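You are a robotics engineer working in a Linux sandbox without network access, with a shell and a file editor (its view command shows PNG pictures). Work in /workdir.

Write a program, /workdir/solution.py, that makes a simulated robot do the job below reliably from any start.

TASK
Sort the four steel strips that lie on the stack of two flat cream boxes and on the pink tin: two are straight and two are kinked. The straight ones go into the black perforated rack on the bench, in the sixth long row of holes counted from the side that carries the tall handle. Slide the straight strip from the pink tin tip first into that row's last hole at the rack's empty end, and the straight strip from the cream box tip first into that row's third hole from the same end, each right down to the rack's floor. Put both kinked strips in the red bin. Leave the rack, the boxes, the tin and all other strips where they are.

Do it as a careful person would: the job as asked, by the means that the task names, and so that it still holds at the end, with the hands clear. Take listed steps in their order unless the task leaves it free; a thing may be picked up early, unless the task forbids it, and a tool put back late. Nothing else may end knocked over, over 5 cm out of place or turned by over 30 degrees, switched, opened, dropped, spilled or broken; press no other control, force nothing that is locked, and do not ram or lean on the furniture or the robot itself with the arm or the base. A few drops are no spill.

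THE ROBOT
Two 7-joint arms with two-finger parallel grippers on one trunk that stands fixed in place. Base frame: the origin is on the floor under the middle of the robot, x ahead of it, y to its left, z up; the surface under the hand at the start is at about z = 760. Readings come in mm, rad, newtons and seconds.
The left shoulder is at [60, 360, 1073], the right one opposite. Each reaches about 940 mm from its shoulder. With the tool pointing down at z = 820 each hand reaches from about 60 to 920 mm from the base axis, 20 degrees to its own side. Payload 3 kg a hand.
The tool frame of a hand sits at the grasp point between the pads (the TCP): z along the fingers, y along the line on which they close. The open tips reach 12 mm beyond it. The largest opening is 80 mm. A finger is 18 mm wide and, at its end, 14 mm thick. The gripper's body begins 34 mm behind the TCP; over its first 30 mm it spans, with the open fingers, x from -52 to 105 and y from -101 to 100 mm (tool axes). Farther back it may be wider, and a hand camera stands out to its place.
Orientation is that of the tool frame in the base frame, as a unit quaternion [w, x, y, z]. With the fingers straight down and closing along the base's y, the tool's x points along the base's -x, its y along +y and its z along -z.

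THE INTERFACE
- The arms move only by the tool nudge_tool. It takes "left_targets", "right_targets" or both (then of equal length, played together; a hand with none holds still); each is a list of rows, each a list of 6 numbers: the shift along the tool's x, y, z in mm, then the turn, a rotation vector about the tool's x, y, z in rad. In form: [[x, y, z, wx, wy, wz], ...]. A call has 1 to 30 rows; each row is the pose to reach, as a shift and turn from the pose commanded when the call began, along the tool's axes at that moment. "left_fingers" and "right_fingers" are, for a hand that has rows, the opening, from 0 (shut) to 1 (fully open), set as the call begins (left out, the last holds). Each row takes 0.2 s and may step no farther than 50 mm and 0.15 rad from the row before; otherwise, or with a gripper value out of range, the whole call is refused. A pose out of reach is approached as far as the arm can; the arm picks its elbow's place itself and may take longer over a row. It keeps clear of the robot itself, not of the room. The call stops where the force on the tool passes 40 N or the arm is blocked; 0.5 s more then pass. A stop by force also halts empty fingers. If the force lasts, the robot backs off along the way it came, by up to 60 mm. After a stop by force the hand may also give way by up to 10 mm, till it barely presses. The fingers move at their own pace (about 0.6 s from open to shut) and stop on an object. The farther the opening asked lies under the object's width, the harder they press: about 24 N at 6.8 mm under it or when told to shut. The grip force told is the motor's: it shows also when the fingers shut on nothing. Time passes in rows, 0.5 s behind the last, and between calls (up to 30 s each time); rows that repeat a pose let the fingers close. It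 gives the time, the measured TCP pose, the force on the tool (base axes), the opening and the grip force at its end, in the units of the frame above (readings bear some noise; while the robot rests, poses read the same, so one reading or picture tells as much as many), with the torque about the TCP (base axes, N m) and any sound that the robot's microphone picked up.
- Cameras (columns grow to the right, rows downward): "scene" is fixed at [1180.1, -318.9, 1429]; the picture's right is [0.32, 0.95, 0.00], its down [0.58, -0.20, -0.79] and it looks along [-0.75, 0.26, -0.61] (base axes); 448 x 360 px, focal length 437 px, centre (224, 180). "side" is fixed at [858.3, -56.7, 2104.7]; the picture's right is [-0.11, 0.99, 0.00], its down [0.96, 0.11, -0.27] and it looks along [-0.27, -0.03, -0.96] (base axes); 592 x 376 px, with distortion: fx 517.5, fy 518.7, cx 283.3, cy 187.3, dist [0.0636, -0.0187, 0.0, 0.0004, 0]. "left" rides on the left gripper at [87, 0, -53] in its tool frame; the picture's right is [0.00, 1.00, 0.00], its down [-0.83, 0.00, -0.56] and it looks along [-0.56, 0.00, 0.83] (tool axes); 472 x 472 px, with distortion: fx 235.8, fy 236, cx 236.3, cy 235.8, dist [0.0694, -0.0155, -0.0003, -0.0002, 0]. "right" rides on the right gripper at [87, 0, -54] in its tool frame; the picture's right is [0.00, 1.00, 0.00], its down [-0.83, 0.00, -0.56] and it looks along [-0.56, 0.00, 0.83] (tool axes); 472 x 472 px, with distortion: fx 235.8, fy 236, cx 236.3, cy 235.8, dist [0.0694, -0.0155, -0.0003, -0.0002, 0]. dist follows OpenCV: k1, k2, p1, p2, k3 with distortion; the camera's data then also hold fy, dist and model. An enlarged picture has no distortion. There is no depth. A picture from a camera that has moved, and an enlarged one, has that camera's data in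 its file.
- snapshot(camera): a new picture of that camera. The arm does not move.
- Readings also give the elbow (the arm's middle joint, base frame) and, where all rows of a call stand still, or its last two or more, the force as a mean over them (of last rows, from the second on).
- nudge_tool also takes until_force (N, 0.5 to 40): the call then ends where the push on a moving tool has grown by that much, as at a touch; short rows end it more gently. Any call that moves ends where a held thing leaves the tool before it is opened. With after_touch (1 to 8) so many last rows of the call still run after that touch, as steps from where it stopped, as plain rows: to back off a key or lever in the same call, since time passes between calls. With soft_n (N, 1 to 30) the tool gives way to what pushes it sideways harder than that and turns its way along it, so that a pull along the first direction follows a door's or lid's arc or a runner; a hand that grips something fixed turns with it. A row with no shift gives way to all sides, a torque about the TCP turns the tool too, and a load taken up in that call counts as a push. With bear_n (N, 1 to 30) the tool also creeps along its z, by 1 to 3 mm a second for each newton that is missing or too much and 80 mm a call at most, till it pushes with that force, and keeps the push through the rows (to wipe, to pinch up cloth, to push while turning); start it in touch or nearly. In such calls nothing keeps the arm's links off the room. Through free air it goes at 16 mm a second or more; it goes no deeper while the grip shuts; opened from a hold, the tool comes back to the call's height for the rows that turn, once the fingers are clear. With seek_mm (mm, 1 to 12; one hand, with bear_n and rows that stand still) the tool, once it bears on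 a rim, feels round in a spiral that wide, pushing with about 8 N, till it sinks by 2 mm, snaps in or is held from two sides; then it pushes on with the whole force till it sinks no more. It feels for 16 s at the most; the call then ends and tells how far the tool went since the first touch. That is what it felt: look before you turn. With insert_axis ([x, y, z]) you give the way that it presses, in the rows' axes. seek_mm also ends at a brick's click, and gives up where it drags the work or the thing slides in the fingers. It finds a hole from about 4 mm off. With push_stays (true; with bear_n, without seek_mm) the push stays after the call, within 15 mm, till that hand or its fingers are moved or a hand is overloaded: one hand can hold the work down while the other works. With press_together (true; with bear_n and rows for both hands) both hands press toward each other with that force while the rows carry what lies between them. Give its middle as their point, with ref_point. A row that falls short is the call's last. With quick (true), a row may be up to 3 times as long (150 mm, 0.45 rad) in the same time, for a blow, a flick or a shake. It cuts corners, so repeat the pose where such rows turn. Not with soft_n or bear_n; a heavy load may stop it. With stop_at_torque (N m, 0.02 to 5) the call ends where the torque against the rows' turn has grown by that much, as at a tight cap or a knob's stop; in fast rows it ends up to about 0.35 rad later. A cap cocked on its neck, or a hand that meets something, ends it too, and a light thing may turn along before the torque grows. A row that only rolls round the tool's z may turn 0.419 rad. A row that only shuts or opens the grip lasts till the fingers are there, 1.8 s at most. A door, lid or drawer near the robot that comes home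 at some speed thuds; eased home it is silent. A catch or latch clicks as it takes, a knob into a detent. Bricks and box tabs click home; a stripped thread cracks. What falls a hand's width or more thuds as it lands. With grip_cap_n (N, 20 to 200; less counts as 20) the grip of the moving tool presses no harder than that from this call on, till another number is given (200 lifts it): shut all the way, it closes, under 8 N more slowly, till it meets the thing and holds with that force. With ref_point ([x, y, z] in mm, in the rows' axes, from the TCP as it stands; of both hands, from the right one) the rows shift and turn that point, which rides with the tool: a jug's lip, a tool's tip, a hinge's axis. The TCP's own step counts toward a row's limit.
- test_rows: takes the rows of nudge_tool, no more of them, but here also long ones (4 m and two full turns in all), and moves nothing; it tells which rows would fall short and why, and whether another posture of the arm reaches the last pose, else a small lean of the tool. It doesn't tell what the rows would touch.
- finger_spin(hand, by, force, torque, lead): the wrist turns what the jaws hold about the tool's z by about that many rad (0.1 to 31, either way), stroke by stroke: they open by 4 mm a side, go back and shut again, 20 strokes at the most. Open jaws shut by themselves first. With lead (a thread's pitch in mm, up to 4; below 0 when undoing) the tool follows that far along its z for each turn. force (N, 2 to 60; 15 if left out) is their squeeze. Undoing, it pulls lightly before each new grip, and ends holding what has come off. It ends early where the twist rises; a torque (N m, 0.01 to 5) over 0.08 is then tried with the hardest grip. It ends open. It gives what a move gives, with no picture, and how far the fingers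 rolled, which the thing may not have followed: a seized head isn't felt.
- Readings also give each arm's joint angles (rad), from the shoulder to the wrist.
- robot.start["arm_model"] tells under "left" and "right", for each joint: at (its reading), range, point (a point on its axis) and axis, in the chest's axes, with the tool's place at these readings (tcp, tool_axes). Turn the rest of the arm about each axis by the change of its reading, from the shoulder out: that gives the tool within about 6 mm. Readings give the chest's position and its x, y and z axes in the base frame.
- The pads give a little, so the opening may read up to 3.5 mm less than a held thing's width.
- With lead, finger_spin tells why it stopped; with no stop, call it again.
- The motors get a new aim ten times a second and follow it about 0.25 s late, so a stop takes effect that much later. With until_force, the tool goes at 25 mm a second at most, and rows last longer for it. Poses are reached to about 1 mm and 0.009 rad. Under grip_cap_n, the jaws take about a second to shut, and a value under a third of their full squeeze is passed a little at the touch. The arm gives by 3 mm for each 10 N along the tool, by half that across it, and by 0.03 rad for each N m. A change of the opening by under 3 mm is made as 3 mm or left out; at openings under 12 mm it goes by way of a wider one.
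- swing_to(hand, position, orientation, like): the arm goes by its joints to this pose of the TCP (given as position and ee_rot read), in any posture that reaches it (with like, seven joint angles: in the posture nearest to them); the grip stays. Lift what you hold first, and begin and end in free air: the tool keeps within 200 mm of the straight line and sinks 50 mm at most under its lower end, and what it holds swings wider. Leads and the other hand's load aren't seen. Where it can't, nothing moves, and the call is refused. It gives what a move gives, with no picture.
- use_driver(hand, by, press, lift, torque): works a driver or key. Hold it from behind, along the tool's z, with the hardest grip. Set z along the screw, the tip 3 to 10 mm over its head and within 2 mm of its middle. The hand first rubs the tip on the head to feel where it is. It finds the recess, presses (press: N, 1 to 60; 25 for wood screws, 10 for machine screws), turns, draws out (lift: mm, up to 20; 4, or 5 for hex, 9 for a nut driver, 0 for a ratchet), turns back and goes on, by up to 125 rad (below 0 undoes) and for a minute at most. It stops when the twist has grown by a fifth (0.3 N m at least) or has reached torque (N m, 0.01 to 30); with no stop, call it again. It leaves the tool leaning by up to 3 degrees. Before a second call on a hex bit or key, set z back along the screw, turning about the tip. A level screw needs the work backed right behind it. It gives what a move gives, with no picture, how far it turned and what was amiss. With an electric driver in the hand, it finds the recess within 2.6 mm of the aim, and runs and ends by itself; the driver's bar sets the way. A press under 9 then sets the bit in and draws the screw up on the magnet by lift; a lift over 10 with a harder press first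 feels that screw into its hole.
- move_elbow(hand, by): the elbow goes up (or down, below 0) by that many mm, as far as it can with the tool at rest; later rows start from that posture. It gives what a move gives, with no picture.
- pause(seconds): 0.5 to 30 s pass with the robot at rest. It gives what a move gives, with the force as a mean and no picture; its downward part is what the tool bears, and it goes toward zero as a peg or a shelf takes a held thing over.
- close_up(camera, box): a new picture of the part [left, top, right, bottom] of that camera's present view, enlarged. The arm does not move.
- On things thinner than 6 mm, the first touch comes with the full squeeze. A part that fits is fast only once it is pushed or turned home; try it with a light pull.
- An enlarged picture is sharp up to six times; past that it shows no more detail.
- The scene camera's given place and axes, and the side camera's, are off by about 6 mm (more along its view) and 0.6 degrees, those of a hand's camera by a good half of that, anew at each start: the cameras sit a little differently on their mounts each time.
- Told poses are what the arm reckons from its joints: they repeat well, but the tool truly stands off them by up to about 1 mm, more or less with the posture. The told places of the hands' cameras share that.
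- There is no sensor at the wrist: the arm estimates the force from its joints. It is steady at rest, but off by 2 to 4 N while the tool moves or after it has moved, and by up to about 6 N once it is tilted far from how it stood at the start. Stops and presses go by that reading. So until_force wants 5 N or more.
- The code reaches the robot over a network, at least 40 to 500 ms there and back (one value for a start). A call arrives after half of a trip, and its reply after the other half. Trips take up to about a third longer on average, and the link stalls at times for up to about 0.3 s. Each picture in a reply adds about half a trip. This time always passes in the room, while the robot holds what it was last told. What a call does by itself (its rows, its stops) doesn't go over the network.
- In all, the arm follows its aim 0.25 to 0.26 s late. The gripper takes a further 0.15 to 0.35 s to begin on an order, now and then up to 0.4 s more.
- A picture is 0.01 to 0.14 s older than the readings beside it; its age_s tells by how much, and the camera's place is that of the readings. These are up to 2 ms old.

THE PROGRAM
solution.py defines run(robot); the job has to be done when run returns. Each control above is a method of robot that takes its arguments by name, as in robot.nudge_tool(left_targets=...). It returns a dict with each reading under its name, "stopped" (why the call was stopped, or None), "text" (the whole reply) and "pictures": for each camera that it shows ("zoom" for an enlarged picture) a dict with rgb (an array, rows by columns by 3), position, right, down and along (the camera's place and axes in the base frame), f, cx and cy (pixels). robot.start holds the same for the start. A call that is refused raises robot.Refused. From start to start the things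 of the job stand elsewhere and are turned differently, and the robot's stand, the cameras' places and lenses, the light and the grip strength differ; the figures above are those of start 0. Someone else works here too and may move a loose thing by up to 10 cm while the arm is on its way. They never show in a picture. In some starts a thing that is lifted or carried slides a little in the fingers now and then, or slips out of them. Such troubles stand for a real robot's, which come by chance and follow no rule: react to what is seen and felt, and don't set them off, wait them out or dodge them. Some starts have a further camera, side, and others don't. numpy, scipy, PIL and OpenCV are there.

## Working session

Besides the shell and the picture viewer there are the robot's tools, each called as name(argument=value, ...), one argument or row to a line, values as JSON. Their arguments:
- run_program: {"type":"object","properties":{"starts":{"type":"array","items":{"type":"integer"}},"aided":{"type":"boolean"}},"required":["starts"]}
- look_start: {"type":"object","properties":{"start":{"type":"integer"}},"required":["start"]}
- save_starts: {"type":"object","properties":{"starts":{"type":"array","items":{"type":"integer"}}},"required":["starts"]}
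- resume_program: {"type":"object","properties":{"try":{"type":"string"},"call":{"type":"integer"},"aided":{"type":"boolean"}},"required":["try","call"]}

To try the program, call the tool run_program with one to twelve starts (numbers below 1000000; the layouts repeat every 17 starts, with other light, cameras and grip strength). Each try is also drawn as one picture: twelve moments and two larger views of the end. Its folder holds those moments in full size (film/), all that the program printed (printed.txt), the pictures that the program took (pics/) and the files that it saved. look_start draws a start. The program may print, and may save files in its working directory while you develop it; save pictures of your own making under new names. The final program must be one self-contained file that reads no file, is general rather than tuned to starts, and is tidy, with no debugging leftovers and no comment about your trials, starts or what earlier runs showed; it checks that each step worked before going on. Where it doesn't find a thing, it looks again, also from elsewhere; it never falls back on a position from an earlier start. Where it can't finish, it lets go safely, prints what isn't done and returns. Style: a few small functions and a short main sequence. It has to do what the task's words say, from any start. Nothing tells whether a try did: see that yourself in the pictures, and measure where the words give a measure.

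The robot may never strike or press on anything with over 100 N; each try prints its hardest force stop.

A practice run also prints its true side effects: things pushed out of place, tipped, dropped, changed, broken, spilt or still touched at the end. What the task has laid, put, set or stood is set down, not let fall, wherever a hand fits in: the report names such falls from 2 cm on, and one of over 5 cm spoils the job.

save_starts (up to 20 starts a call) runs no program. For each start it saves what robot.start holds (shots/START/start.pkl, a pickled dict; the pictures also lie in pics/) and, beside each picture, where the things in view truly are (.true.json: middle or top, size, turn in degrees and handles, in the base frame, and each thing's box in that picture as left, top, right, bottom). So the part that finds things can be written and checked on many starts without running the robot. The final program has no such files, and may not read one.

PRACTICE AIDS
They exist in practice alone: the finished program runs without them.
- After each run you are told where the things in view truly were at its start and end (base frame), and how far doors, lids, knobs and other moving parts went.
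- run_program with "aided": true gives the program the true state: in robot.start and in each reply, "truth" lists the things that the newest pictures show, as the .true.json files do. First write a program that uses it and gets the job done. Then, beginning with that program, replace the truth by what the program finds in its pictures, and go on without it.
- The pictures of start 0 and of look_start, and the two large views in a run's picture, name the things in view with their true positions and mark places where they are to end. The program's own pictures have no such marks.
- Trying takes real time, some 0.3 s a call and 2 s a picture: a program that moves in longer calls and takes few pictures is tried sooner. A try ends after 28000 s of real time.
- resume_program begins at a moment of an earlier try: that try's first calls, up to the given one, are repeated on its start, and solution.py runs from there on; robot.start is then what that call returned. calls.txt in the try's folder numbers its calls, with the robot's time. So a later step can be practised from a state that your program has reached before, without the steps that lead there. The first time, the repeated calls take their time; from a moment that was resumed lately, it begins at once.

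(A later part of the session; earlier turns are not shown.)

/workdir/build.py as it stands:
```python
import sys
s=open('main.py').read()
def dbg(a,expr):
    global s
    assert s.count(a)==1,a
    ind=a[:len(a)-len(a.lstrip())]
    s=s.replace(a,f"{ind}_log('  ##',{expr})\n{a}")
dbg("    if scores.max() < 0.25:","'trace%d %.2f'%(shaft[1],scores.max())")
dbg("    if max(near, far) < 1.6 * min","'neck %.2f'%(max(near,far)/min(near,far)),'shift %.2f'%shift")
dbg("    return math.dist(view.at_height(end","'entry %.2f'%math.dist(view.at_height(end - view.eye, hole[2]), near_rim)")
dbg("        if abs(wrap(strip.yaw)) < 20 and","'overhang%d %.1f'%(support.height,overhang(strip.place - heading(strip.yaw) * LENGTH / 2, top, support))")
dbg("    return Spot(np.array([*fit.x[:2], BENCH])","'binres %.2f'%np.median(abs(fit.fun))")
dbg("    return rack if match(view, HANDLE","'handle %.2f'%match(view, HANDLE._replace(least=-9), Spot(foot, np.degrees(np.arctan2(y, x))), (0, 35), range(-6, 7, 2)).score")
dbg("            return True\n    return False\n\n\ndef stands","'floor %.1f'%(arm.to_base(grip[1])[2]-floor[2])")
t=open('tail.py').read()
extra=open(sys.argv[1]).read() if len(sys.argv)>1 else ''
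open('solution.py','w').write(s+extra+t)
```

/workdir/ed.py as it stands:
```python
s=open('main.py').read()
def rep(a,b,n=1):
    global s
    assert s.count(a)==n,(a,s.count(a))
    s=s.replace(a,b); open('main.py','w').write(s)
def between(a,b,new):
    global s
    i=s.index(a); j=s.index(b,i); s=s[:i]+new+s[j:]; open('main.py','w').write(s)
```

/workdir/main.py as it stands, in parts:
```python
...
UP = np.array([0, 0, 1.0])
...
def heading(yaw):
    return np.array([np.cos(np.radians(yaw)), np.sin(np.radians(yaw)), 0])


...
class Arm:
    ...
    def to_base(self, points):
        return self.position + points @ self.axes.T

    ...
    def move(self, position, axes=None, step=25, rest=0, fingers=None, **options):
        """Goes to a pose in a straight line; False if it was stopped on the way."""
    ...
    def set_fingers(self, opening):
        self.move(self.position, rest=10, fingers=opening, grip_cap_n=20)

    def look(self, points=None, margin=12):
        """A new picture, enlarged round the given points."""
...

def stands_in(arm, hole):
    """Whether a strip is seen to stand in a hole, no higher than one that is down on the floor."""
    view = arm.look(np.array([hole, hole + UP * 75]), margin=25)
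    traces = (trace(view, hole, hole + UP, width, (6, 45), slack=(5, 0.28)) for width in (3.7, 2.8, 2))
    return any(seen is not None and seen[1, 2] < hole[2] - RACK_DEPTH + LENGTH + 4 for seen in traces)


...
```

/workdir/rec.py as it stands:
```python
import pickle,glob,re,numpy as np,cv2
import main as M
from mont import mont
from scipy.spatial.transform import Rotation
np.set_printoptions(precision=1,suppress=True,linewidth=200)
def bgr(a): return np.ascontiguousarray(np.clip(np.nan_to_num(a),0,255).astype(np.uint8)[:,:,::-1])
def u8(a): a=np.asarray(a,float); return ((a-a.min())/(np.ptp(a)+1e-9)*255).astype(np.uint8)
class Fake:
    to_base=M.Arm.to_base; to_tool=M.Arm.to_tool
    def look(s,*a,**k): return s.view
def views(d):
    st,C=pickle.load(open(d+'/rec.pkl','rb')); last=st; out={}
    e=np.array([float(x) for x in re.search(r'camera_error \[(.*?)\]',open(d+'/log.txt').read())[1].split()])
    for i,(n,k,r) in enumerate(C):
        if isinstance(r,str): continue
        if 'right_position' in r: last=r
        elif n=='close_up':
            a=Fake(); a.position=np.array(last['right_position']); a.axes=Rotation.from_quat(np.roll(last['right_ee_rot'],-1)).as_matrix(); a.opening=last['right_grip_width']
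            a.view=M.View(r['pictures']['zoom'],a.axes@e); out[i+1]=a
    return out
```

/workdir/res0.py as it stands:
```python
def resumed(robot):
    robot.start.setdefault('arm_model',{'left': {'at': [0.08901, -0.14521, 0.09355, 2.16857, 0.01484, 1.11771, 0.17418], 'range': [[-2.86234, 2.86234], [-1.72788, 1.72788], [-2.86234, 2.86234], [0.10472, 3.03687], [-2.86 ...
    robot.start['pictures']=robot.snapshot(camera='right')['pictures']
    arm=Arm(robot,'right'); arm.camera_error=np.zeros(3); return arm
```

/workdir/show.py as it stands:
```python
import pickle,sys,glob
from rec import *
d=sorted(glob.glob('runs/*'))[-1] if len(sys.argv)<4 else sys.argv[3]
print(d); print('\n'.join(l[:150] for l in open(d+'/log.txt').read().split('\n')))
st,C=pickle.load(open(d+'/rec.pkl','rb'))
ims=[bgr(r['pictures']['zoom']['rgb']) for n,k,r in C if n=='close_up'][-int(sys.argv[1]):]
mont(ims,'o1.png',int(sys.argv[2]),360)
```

View /workdir/o1.png

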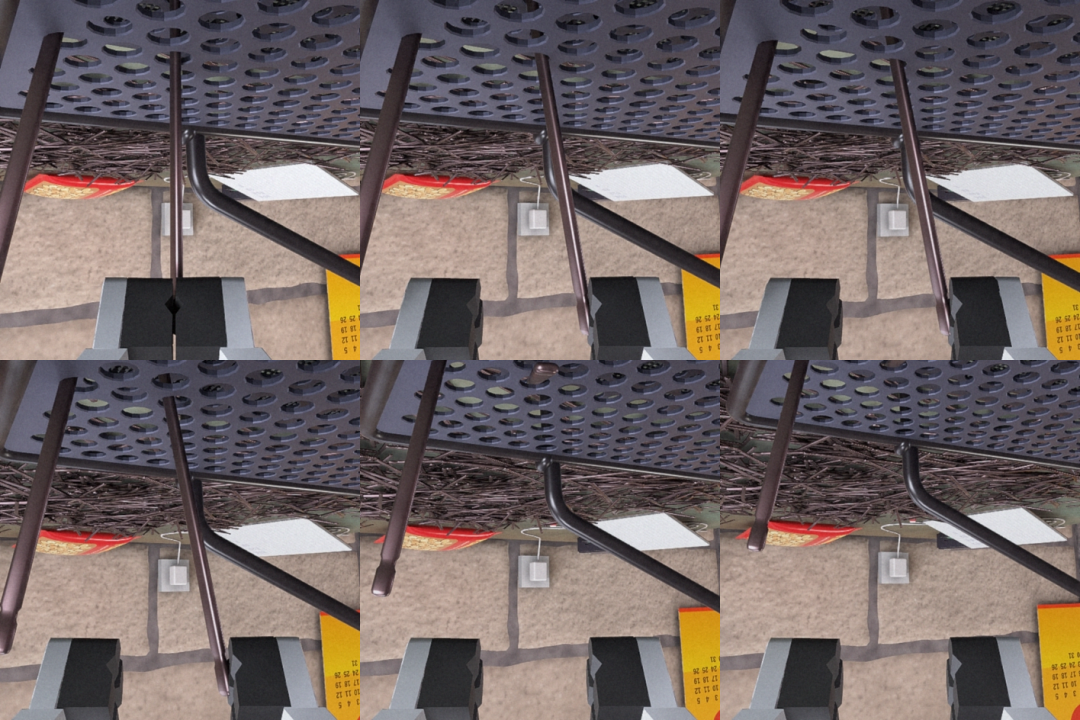

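```bash
cd /workdir && cp res0.py ex8.py
cat >> ex8.py <<'E'

def run(robot):
    arm=resumed(robot)
    def z(): arm.look(arm.to_base(np.array([[0,-25,0],[0,25,0.],[45,0,50]])),margin=15)
    arm.set_fingers(0.3)
    arm.move(arm.position-UP*14,step=3,until_force=8); z()
    for k in range(5):
        arm.move(arm.position-heading(28)*9, step=3); z()
E
python build.py ex8.py
```

```text
(no output)
```

resume_program(
  try="034_start145577",
  call=71,
)

```text
start 145577: the program ran to its end; ended at 148 s after 14 calls; force stops 0; side effects: stray is still touched; picture: runs/036_start145577/film.png
truly, at the start (base frame, mm): steel strip middle [567.0, -10.0, 877.0], turned 0.0 degrees; rack hole 48 in row 6 top [817.0, -29.0, 790.0], turned -88.0 degrees; steel strip middle [484.0, 245.0, 857.0], turned 0.0 degrees; rack hole 46 in row 6 top [816.0, -3.0, 790.0], turned -88.0 degrees; kinked reject strip middle [484.0, 95.0, 857.0], turned 0.0 degrees; red reject bin middle [535.0, -262.0, 822.0], turned -115.0 degrees; kinked reject strip middle [484.0, 165.0, 857.0], turned 0.0 degrees; flat packing box middle [560.0, 230.0, 832.0], turned -90.0 degrees; perforated coating rack middle [796.0, 284.0, 1189.0], turned -88.0 degrees; lid middle [570.0, 0.0, 867.0], turned -90.0 degrees; flat packing box middle [560.0, 230.0, 784.0], turned -90.0 degrees; tea tin middle [570.0, 0.0, 816.0], turned -90.0 degrees; steel strip middle [817.0, 430.0, 841.0], turned 32.0 degrees; steel strip middle [840.0, 411.0, 841.0], turned 152.0 degrees; steel strip middle [835.0, 421.0, 841.0], turned 92.0 degrees; steel strip middle [822.0, 441.0, 841.0], turned 92.0 degrees
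truly, at the end (base frame, mm): steel strip middle [795.0, -38.0, 841.0], turned 77.0 degrees; rack hole 48 in row 6 top [797.0, -31.0, 790.0], turned -90.0 degrees; steel strip middle [792.0, -7.0, 841.0], turned 9.0 degrees; rack hole 46 in row 6 top [797.0, -5.0, 790.0], turned -90.0 degrees; kinked reject strip middle [484.0, 95.0, 857.0], turned 0.0 degrees; red reject bin middle [535.0, -262.0, 822.0], turned -115.0 degrees; kinked reject strip middle [484.0, 165.0, 857.0], turned 0.0 degrees; steel strip middle [800.0, -138.0, 761.0], turned 36.0 degrees; steel strip middle [795.0, -166.0, 761.0], turned 49.0 degrees; steel strip middle [890.0, -124.0, 761.0], turned 11.0 degrees; lid middle [570.0, 0.0, 867.0], turned -90.0 degrees; steel strip middle [924.0, 20.0, 765.0], turned -96.0 degrees; steel strip middle [928.0, 27.0, 767.0], turned -99.0 degrees; steel strip middle [933.0, 19.0, 766.0], turned -113.0 degrees; steel strip middle [932.0, 39.0, 764.0], turned -110.0 degrees; tea tin middle [570.0, 0.0, 816.0], turned -90.0 degrees
```

```bash
cd /workdir && python show.py 6 6 | grep -v close_up | cut -c1-100; cp o1.png o2.png; cp res0.py ex8.py
cat >> ex8.py <<'E'

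def run(robot):
    arm=resumed(robot)
    def z(): arm.look(arm.to_base(np.array([[0,-25,0],[0,25,0.],[45,0,50]])),margin=15)
    arm.set_fingers(0.3)
    for k in range(5):
        arm.move(arm.position-UP*4, step=1); z()
    arm.move(arm.position-heading(28)*45, step=5); z()
E
python build.py ex8.py
```

```text
runs/036_start145577
1 snapshot
2 nudge_tool t 137.1 [809.5, -6.6, 893.9] F [0.7, -0.6, 2.0] w 23.6 0.1  
3 nudge_tool t 138.7 [808.8, -5.0, 892.4] F [1.9, -0.2, 2.6] w 23.8 0.4 STOP stopped in row 4 (right
5 nudge_tool t 140.5 [801.1, -11.0, 892.2] F [1.1, 0.3, 1.9] w 23.8 0.2  
7 nudge_tool t 142.2 [794.6, -14.5, 892.7] F [6.5, 0.9, 1.3] w 23.6 0.0  
9 nudge_tool t 144.0 [787.2, -18.9, 893.0] F [6.3, 1.0, 0.3] w 23.6 0.0  
11 nudge_tool t 145.8 [777.6, -22.8, 892.3] F [1.0, 1.2, 1.4] w 23.6 0.1  
13 nudge_tool t 147.6 [769.8, -28.0, 892.1] F [1.3, -1.1, 0.3] w 23.6 0.0  
```

resume_program(
  try="034_start145577",
  call=71,
)

```text
start 145577: the program ran to its end; ended at 150 s after 14 calls; force stops 0; side effects: none; picture: runs/037_start145577/film.png
truly, at the start (base frame, mm): steel strip middle [567.0, -10.0, 877.0], turned 0.0 degrees; rack hole 48 in row 6 top [817.0, -29.0, 790.0], turned -88.0 degrees; steel strip middle [484.0, 245.0, 857.0], turned 0.0 degrees; rack hole 46 in row 6 top [816.0, -3.0, 790.0], turned -88.0 degrees; kinked reject strip middle [484.0, 95.0, 857.0], turned 0.0 degrees; red reject bin middle [535.0, -262.0, 822.0], turned -115.0 degrees; kinked reject strip middle [484.0, 165.0, 857.0], turned 0.0 degrees; flat packing box middle [560.0, 230.0, 832.0], turned -90.0 degrees; perforated coating rack middle [796.0, 284.0, 1189.0], turned -88.0 degrees; lid middle [570.0, 0.0, 867.0],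 turned -90.0 degrees; flat packing box middle [560.0, 230.0, 784.0], turned -90.0 degrees; tea tin middle [570.0, 0.0, 816.0], turned -90.0 degrees; steel strip middle [817.0, 430.0, 841.0], turned 32.0 degrees; steel strip middle [840.0, 411.0, 841.0], turned 152.0 degrees; steel strip middle [835.0, 421.0, 841.0], turned 92.0 degrees; steel strip middle [822.0, 441.0, 841.0], turned 92.0 degrees
truly, at the end (base frame, mm): steel strip middle [817.0, -35.0, 841.0], turned 86.0 degrees; rack hole 48 in row 6 top [817.0, -29.0, 790.0], turned -88.0 degrees; steel strip middle [816.0, 3.0, 841.0], turned -82.0 degrees; kinked reject strip middle [484.0, 95.0, 857.0], turned 0.0 degrees; red reject bin middle [535.0, -262.0, 822.0], turned -115.0 degrees; kinked reject strip middle [484.0, 165.0, 857.0], turned 0.0 degrees; steel strip middle [800.0, -138.0, 761.0], turned 36.0 degrees; steel strip middle [795.0, -166.0, 761.0], turned 49.0 degrees; steel strip middle [890.0, -124.0, 761.0], turned 11.0 degrees; steel strip middle [924.0, 20.0, 765.0], turned -96.0 degrees; steel strip middle [928.0, 27.0, 767.0], turned -99.0 degrees; lid middle [570.0, 0.0, 867.0], turned -90.0 degrees; steel strip middle [933.0, 19.0, 766.0], turned -113.0 degrees; steel strip middle [932.0, 39.0, 764.0], turned -110.0 degrees; steel strip middle [786.0, -204.0, 761.0], turned 57.0 degrees; steel strip middle [809.0, -201.0, 761.0], turned 64.0 degrees
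```

```bash
cd /workdir && python show.py 6 6 | grep -v close_up | cut -c1-100; python -c "
import cv2,numpy as np
cv2.imwrite('o3.png',cv2.resize(np.vstack([cv2.imread('o2.png'),cv2.imread('o1.png')]),None,fx=.7,fy=.7,interpolation=cv2.INTER_AREA))"
```

```text
runs/037_start145577
1 snapshot
2 nudge_tool t 137.1 [809.5, -6.6, 893.9] F [0.7, -0.6, 2.1] w 23.6 0.1  
3 nudge_tool t 138.8 [808.4, -5.1, 892.3] F [1.8, 0.6, 6.0] w 24.0 0.7  
5 nudge_tool t 140.7 [808.4, -4.7, 892.1] F [0.5, 0.6, 10.0] w 24.4 1.3  
7 nudge_tool t 142.5 [808.3, -3.3, 891.8] F [0.7, 1.5, 15.5] w 24.4 1.9  
9 nudge_tool t 144.5 [808.9, -6.9, 877.2] F [0.4, -2.3, 0.6] w 23.6 0.0  
11 nudge_tool t 146.5 [808.6, -6.2, 874.4] F [-0.4, 0.0, 1.9] w 23.6 0.1  
13 nudge_tool t 149.3 [769.1, -27.6, 873.7] F [1.0, -3.3, 0.2] w 23.6 0.0  
```

View /workdir/o3.png

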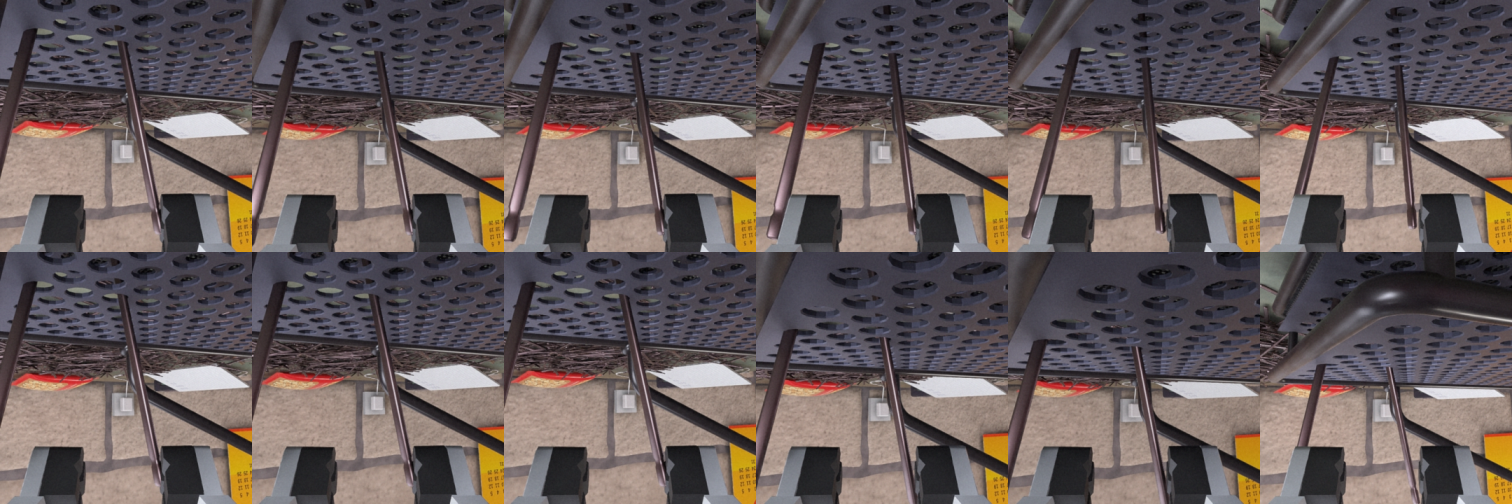

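```bash
cd /workdir && python - <<'E'
from ed import *
rep("""    arm.set_fingers(0.3)
    arm.move(arm.position - UP * 14, step=3, until_force=8)  # wipes off a head that clings to a pad
    arm.move(arm.to_base(-60 * UP), step=15)
    arm.move(arm.position + UP * 14)
""","""    release(arm)
""")
rep("""def stands_in(arm, hole):
""",'''def release(arm):
    """Opens the fingers, wipes them down the standing strip to free a head that clings to a pad, and draws back."""
    clear = arm.to_base(-60 * UP)
    arm.set_fingers(0.3)
    for depth, force in ((14, 8), (20, 22), (28, 32)):
        if arm.move(arm.position - UP * depth, step=2, until_force=force):
            break
    arm.move(arm.to_base(-60 * UP), step=15)
    arm.move(clear)


def stands_in(arm, hole):
''')
E
cp res0.py ex8.py
cat >> ex8.py <<'E'

def run(robot):
    arm=resumed(robot)
    hole=np.array([816,-3,830.]) if arm.position[0]>790 else np.array([767,-29,830.])
    release(arm); stands_in(arm,hole)
E
python build.py ex8.py
```

```text
Traceback (most recent call last):
  File "/workdir/build.py", line 14, in <module>
    dbg("            return True\n    return False\n\n\ndef stands","'floor %.1f'%(arm.to_base(grip[1])[2]-floor[2])")
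    ~~~^^^^^^^^^^^^^^^^^^^^^^^^^^^^^^^^^^^^^^^^^^^^^^^^^^^^^^^^^^^^^^^^^^^^^^^^^^^^^^^^^^^^^^^^^^^^^^^^^^^^^^^^^^^^^^^
  File "/workdir/build.py", line 5, in dbg
    assert s.count(a)==1,a
           ^^^^^^^^^^^^^
AssertionError:             return True
    return False


def stands
```

resume_program(
  try="034_start145577",
  call=71,
)

```text
start 145577: the program ran to its end; ended at 150 s after 14 calls; force stops 0; side effects: none; picture: runs/038_start145577/film.png
truly, at the start (base frame, mm): steel strip middle [567.0, -10.0, 877.0], turned 0.0 degrees; rack hole 48 in row 6 top [817.0, -29.0, 790.0], turned -88.0 degrees; steel strip middle [484.0, 245.0, 857.0], turned 0.0 degrees; rack hole 46 in row 6 top [816.0, -3.0, 790.0], turned -88.0 degrees; kinked reject strip middle [484.0, 95.0, 857.0], turned 0.0 degrees; red reject bin middle [535.0, -262.0, 822.0], turned -115.0 degrees; kinked reject strip middle [484.0, 165.0, 857.0], turned 0.0 degrees; flat packing box middle [560.0, 230.0, 832.0], turned -90.0 degrees; perforated coating rack middle [796.0, 284.0, 1189.0], turned -88.0 degrees; lid middle [570.0, 0.0, 867.0], turned -90.0 degrees; flat packing box middle [560.0, 230.0, 784.0], turned -90.0 degrees; tea tin middle [570.0, 0.0, 816.0], turned -90.0 degrees; steel strip middle [817.0, 430.0, 841.0], turned 32.0 degrees; steel strip middle [840.0, 411.0, 841.0], turned 152.0 degrees; steel strip middle [835.0, 421.0, 841.0], turned 92.0 degrees; steel strip middle [822.0, 441.0, 841.0], turned 92.0 degrees
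truly, at the end (base frame, mm): steel strip middle [817.0, -35.0, 841.0], turned 84.0 degrees; rack hole 48 in row 6 top [817.0, -29.0, 790.0], turned -88.0 degrees; steel strip middle [812.0, 1.0, 841.0], turned -47.0 degrees; kinked reject strip middle [484.0, 95.0, 857.0], turned 0.0 degrees; red reject bin middle [535.0, -262.0, 822.0], turned -115.0 degrees; kinked reject strip middle [484.0, 165.0, 857.0], turned 0.0 degrees; steel strip middle [800.0, -138.0, 761.0], turned 36.0 degrees; steel strip middle [795.0, -166.0, 761.0], turned 49.0 degrees; steel strip middle [890.0, -124.0, 761.0], turned 11.0 degrees; steel strip middle [924.0, 20.0, 765.0], turned -96.0 degrees; steel strip middle [928.0, 27.0, 767.0], turned -99.0 degrees; steel strip middle [933.0, 19.0, 766.0], turned -113.0 degrees; lid middle [570.0, 0.0, 867.0], turned -90.0 degrees; steel strip middle [932.0, 39.0, 764.0], turned -110.0 degrees; steel strip middle [809.0, -201.0, 761.0], turned 64.0 degrees; steel strip middle [786.0, -204.0, 761.0], turned 57.0 degrees
```

resume_program(
  try="026_start45678",
  call=37,
)

```text
start 45678: the program ran to its end; ended at 93 s after 14 calls; force stops 0; side effects: none; picture: runs/039_start45678/film.png
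truly, at the start (base frame, mm): steel strip middle [517.0, -10.0, 877.0], turned 0.0 degrees; rack hole 48 in row 6 top [767.0, -29.0, 790.0], turned -88.0 degrees; steel strip middle [434.0, 245.0, 857.0], turned 0.0 degrees; rack hole 46 in row 6 top [766.0, -3.0, 790.0], turned -88.0 degrees; kinked reject strip middle [434.0, 95.0, 857.0], turned 0.0 degrees; red reject bin middle [581.0, -341.0, 822.0], turned 90.0 degrees; kinked reject strip middle [434.0, 165.0, 857.0], turned 0.0 degrees; flat packing box middle [510.0, 230.0, 832.0], turned -90.0 degrees; lid middle [520.0, 0.0, 867.0], turned -90.0 degrees; steel strip middle [736.0, -204.0, 761.0], turned 57.0 degrees; steel strip middle [745.0, -166.0, 761.0], turned 49.0 degrees; steel strip middle [759.0, -201.0, 761.0], turned 64.0 degrees; steel strip middle [750.0, -138.0, 761.0], turned 36.0 degrees; flat packing box middle [510.0, 230.0, 784.0], turned -90.0 degrees; steel strip middle [792.0, -196.0, 761.0], turned 70.0 degrees; tea tin middle [520.0, 0.0, 816.0], turned -90.0 degrees
truly, at the end (base frame, mm): steel strip middle [771.0, -34.0, 841.0], turned 116.0 degrees; rack hole 48 in row 6 top [767.0, -29.0, 790.0], turned -88.0 degrees; steel strip middle [434.0, 245.0, 857.0], turned 0.0 degrees; rack hole 46 in row 6 top [766.0, -3.0, 790.0], turned -88.0 degrees; kinked reject strip middle [434.0, 95.0, 857.0], turned 0.0 degrees; red reject bin middle [581.0, -341.0, 822.0], turned 90.0 degrees; kinked reject strip middle [434.0, 165.0, 857.0], turned 0.0 degrees; steel strip middle [750.0, -138.0, 761.0], turned 36.0 degrees; steel strip middle [745.0, -166.0, 761.0], turned 49.0 degrees; steel strip middle [840.0, -124.0, 761.0], turned 11.0 degrees; steel strip middle [736.0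, -204.0, 761.0], turned 57.0 degrees; steel strip middle [759.0, -201.0, 761.0], turned 64.0 degrees; steel strip middle [792.0, -196.0, 761.0], turned 70.0 degrees; steel strip middle [874.0, 20.0, 765.0], turned -96.0 degrees; steel strip middle [878.0, 27.0, 767.0], turned -99.0 degrees; steel strip middle [883.0, 19.0, 766.0], turned -113.0 degrees
```

```bash
cd /workdir && cut -c1-105 runs/038*/log.txt runs/039*/log.txt
```

```text
1 snapshot
2 nudge_tool t 137.1 [809.5, -6.6, 893.9] F [0.7, -0.6, 2.0] w 23.6 0.1  
3 nudge_tool t 138.8 [808.4, -5.1, 892.3] F [1.3, 0.9, 6.0] w 24.0 0.8  
4 close_up
5 nudge_tool t 140.8 [808.4, -4.7, 892.1] F [0.4, 0.6, 10.0] w 24.4 1.3  
6 close_up
7 nudge_tool t 142.5 [808.3, -3.4, 891.8] F [0.2, 1.5, 15.6] w 24.4 2.0  
8 close_up
9 nudge_tool t 144.5 [809.1, -6.6, 877.8] F [0.6, -2.0, 0.8] w 23.6 0.0  
10 close_up
11 nudge_tool t 146.3 [809.0, -5.9, 874.3] F [-0.5, 0.2, 2.4] w 23.6 0.1  
12 close_up
13 nudge_tool t 149.1 [769.8, -27.7, 874.1] F [1.5, -2.7, -0.1] w 23.6 0.0  
14 close_up
1 snapshot
2 nudge_tool t 80.1 [761.4, -37.6, 893.8] F [-1.5, -0.2, 1.8] w 24.1 0.0  
3 nudge_tool t 81.6 [762.3, -37.7, 893.2] F [-1.7, -0.1, 7.0] w 24.1 0.1  
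4 close_up
5 nudge_tool t 83.6 [762.6, -37.3, 892.3] F [-1.4, -0.1, 11.6] w 24.1 0.2  
6 close_up
7 nudge_tool t 85.6 [762.2, -37.8, 881.8] F [-1.9, -1.5, 2.2] w 24.5 0.1  
8 close_up
9 nudge_tool t 87.4 [762.3, -37.7, 877.9] F [-0.6, -0.7, 0.4] w 24.5 0.0  
10 close_up
11 nudge_tool t 89.4 [762.1, -37.7, 874.0] F [-0.9, -0.8, 2.4] w 24.5 0.1  
12 close_up
13 nudge_tool t 92.5 [722.4, -58.9, 874.0] F [-1.5, -2.9, 1.6] w 24.5 0.0  
14 close_up
```

```bash
cd /workdir && sed -i 's/\\n\\n\\ndef stands"/\\n\\n\\ndef release"/' build.py && python build.py ex8.py && grep -c "release(arm)" solution.py
```

```text
3
```

resume_program(
  try="034_start145577",
  call=71,
)

```text
start 145577: the program ran to its end; ended at 145 s after 7 calls; force stops 0; side effects: none; picture: runs/040_start145577/film.png
truly, at the start (base frame, mm): steel strip middle [567.0, -10.0, 877.0], turned 0.0 degrees; rack hole 48 in row 6 top [817.0, -29.0, 790.0], turned -88.0 degrees; steel strip middle [484.0, 245.0, 857.0], turned 0.0 degrees; rack hole 46 in row 6 top [816.0, -3.0, 790.0], turned -88.0 degrees; kinked reject strip middle [484.0, 95.0, 857.0], turned 0.0 degrees; red reject bin middle [535.0, -262.0, 822.0], turned -115.0 degrees; kinked reject strip middle [484.0, 165.0, 857.0], turned 0.0 degrees; flat packing box middle [560.0, 230.0, 832.0], turned -90.0 degrees; perforated coating rack middle [796.0, 284.0, 1189.0], turned -88.0 degrees; lid middle [570.0, 0.0, 867.0], turned -90.0 degrees; flat packing box middle [560.0, 230.0, 784.0], turned -90.0 degrees; tea tin middle [570.0, 0.0, 816.0], turned -90.0 degrees; steel strip middle [817.0, 430.0, 841.0], turned 32.0 degrees; steel strip middle [840.0, 411.0, 841.0], turned 152.0 degrees; steel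 strip middle [835.0, 421.0, 841.0], turned 92.0 degrees; steel strip middle [822.0, 441.0, 841.0], turned 92.0 degrees
truly, at the end (base frame, mm): steel strip middle [818.0, -34.0, 841.0], turned 97.0 degrees; rack hole 48 in row 6 top [817.0, -29.0, 790.0], turned -88.0 degrees; steel strip middle [816.0, 3.0, 841.0], turned -85.0 degrees; kinked reject strip middle [484.0, 95.0, 857.0], turned 0.0 degrees; red reject bin middle [535.0, -262.0, 822.0], turned -115.0 degrees; kinked reject strip middle [484.0, 165.0, 857.0], turned 0.0 degrees; steel strip middle [800.0, -138.0, 761.0], turned 36.0 degrees; lid middle [570.0, 0.0, 867.0], turned -90.0 degrees; steel strip middle [795.0, -166.0, 761.0], turned 49.0 degrees; steel strip middle [890.0, -124.0, 761.0], turned 11.0 degrees; steel strip middle [924.0, 20.0, 765.0], turned -96.0 degrees; steel strip middle [928.0, 27.0, 767.0], turned -99.0 degrees; steel strip middle [933.0, 19.0, 766.0], turned -113.0 degrees; steel strip middle [932.0, 39.0, 764.0], turned -110.0 degrees; tea tin middle [570.0, 0.0, 816.0], turned -90.0 degrees; steel strip middle [948.0, -12.0, 761.0], turned -131.0 degrees
```

resume_program(
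  try="026_start45678",
  call=37,
)

```text
start 45678: the program ran to its end; ended at 85 s after 6 calls; force stops 0; side effects: none; picture: runs/041_start45678/film.png
truly, at the start (base frame, mm): steel strip middle [517.0, -10.0, 877.0], turned 0.0 degrees; rack hole 48 in row 6 top [767.0, -29.0, 790.0], turned -88.0 degrees; steel strip middle [434.0, 245.0, 857.0], turned 0.0 degrees; rack hole 46 in row 6 top [766.0, -3.0, 790.0], turned -88.0 degrees; kinked reject strip middle [434.0, 95.0, 857.0], turned 0.0 degrees; red reject bin middle [581.0, -341.0, 822.0], turned 90.0 degrees; kinked reject strip middle [434.0, 165.0, 857.0], turned 0.0 degrees; flat packing box middle [510.0, 230.0, 832.0], turned -90.0 degrees; lid middle [520.0, 0.0, 867.0], turned -90.0 degrees; steel strip middle [736.0, -204.0, 761.0], turned 57.0 degrees; steel strip middle [745.0, -166.0, 761.0], turned 49.0 degrees; steel strip middle [759.0, -201.0, 761.0], turned 64.0 degrees; steel strip middle [750.0, -138.0, 761.0], turned 36.0 degrees; flat packing box middle [510.0, 230.0, 784.0], turned -90.0 degrees; steel strip middle [792.0, -196.0, 761.0], turned 70.0 degrees; tea tin middle [520.0, 0.0, 816.0], turned -90.0 degrees
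truly, at the end (base frame, mm): steel strip middle [770.0, -34.0, 841.0], turned 115.0 degrees; rack hole 48 in row 6 top [767.0, -29.0, 790.0], turned -88.0 degrees; steel strip middle [434.0, 245.0, 857.0], turned 0.0 degrees; rack hole 46 in row 6 top [766.0, -3.0, 790.0], turned -88.0 degrees; kinked reject strip middle [434.0, 95.0, 857.0], turned 0.0 degrees; red reject bin middle [581.0, -341.0, 822.0], turned 90.0 degrees; kinked reject strip middle [434.0, 165.0, 857.0], turned 0.0 degrees; steel strip middle [750.0, -138.0, 761.0], turned 36.0 degrees; steel strip middle [745.0, -166.0, 761.0], turned 49.0 degrees; steel strip middle [840.0, -124.0, 761.0], turned 11.0 degrees; lid middle [520.0, 0.0, 867.0], turned -90.0 degrees; steel strip middle [736.0, -204.0, 761.0], turned 57.0 degrees; steel strip middle [759.0, -201.0, 761.0], turned 64.0 degrees; steel strip middle [792.0, -196.0, 761.0], turned 70.0 degrees; steel strip middle [874.0, 20.0, 765.0], turned -96.0 degrees; steel strip middle [878.0, 27.0, 767.0], turned -99.0 degrees
```

```bash
cd /workdir && cut -c1-105 runs/040*/log.txt runs/041*/log.txt
```

```text
1 snapshot
2 nudge_tool t 137.1 [809.5, -6.6, 893.9] F [0.7, -0.6, 2.1] w 23.6 0.1  
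3 nudge_tool t 139.0 [808.6, -5.4, 892.5] F [2.5, -1.8, 2.4] w 23.8 0.4 STOP stopped in row 6 (right hand
4 nudge_tool t 141.9 [809.0, -7.0, 871.9] F [1.9, 0.2, 3.8] w 23.6 0.1  
5 nudge_tool t 143.6 [771.9, -26.5, 915.5] F [0.7, 0.1, 0.7] w 23.6 0.1  
6 nudge_tool t 144.7 [774.3, -25.9, 938.1] F [0.8, -2.1, -0.3] w 23.6 0.1  
7 close_up
  ## trace45 0.47
  >> stands_in True
1 snapshot
2 nudge_tool t 80.1 [761.4, -37.6, 893.8] F [-1.5, -0.2, 1.8] w 24.1 0.0  
3 nudge_tool t 82.2 [762.4, -37.8, 880.0] F [-0.7, -1.9, 1.9] w 24.5 0.1  
4 nudge_tool t 83.7 [724.4, -63.1, 918.5] F [-1.6, -1.7, 1.4] w 24.5 0.0  
5 nudge_tool t 84.6 [722.8, -62.6, 933.8] F [-1.2, -0.8, -1.5] w 24.5 0.0  
6 close_up
  ## trace45 0.44
  >> stands_in True
```

```bash
cd /workdir && cp main.py main_v8.py && cp main.py solution.py && python -c "import solution" && awk 'length>120' solution.py; grep -n "print\|open(\|pickle\|truth\|_log" solution.py; for n in 122956 211629 31294 955364 686697 350669 510000 610013 710021 810037 910044 440017; do ls -d runs/*_start$n 2>/dev/null; echo -n "$((n%17)) "; done
```

```text
726:    print(f'Not done: {name} ({"; ".join(reasons)})')
12 13 14 15 16 10 0 2 16 4 0 6 
```

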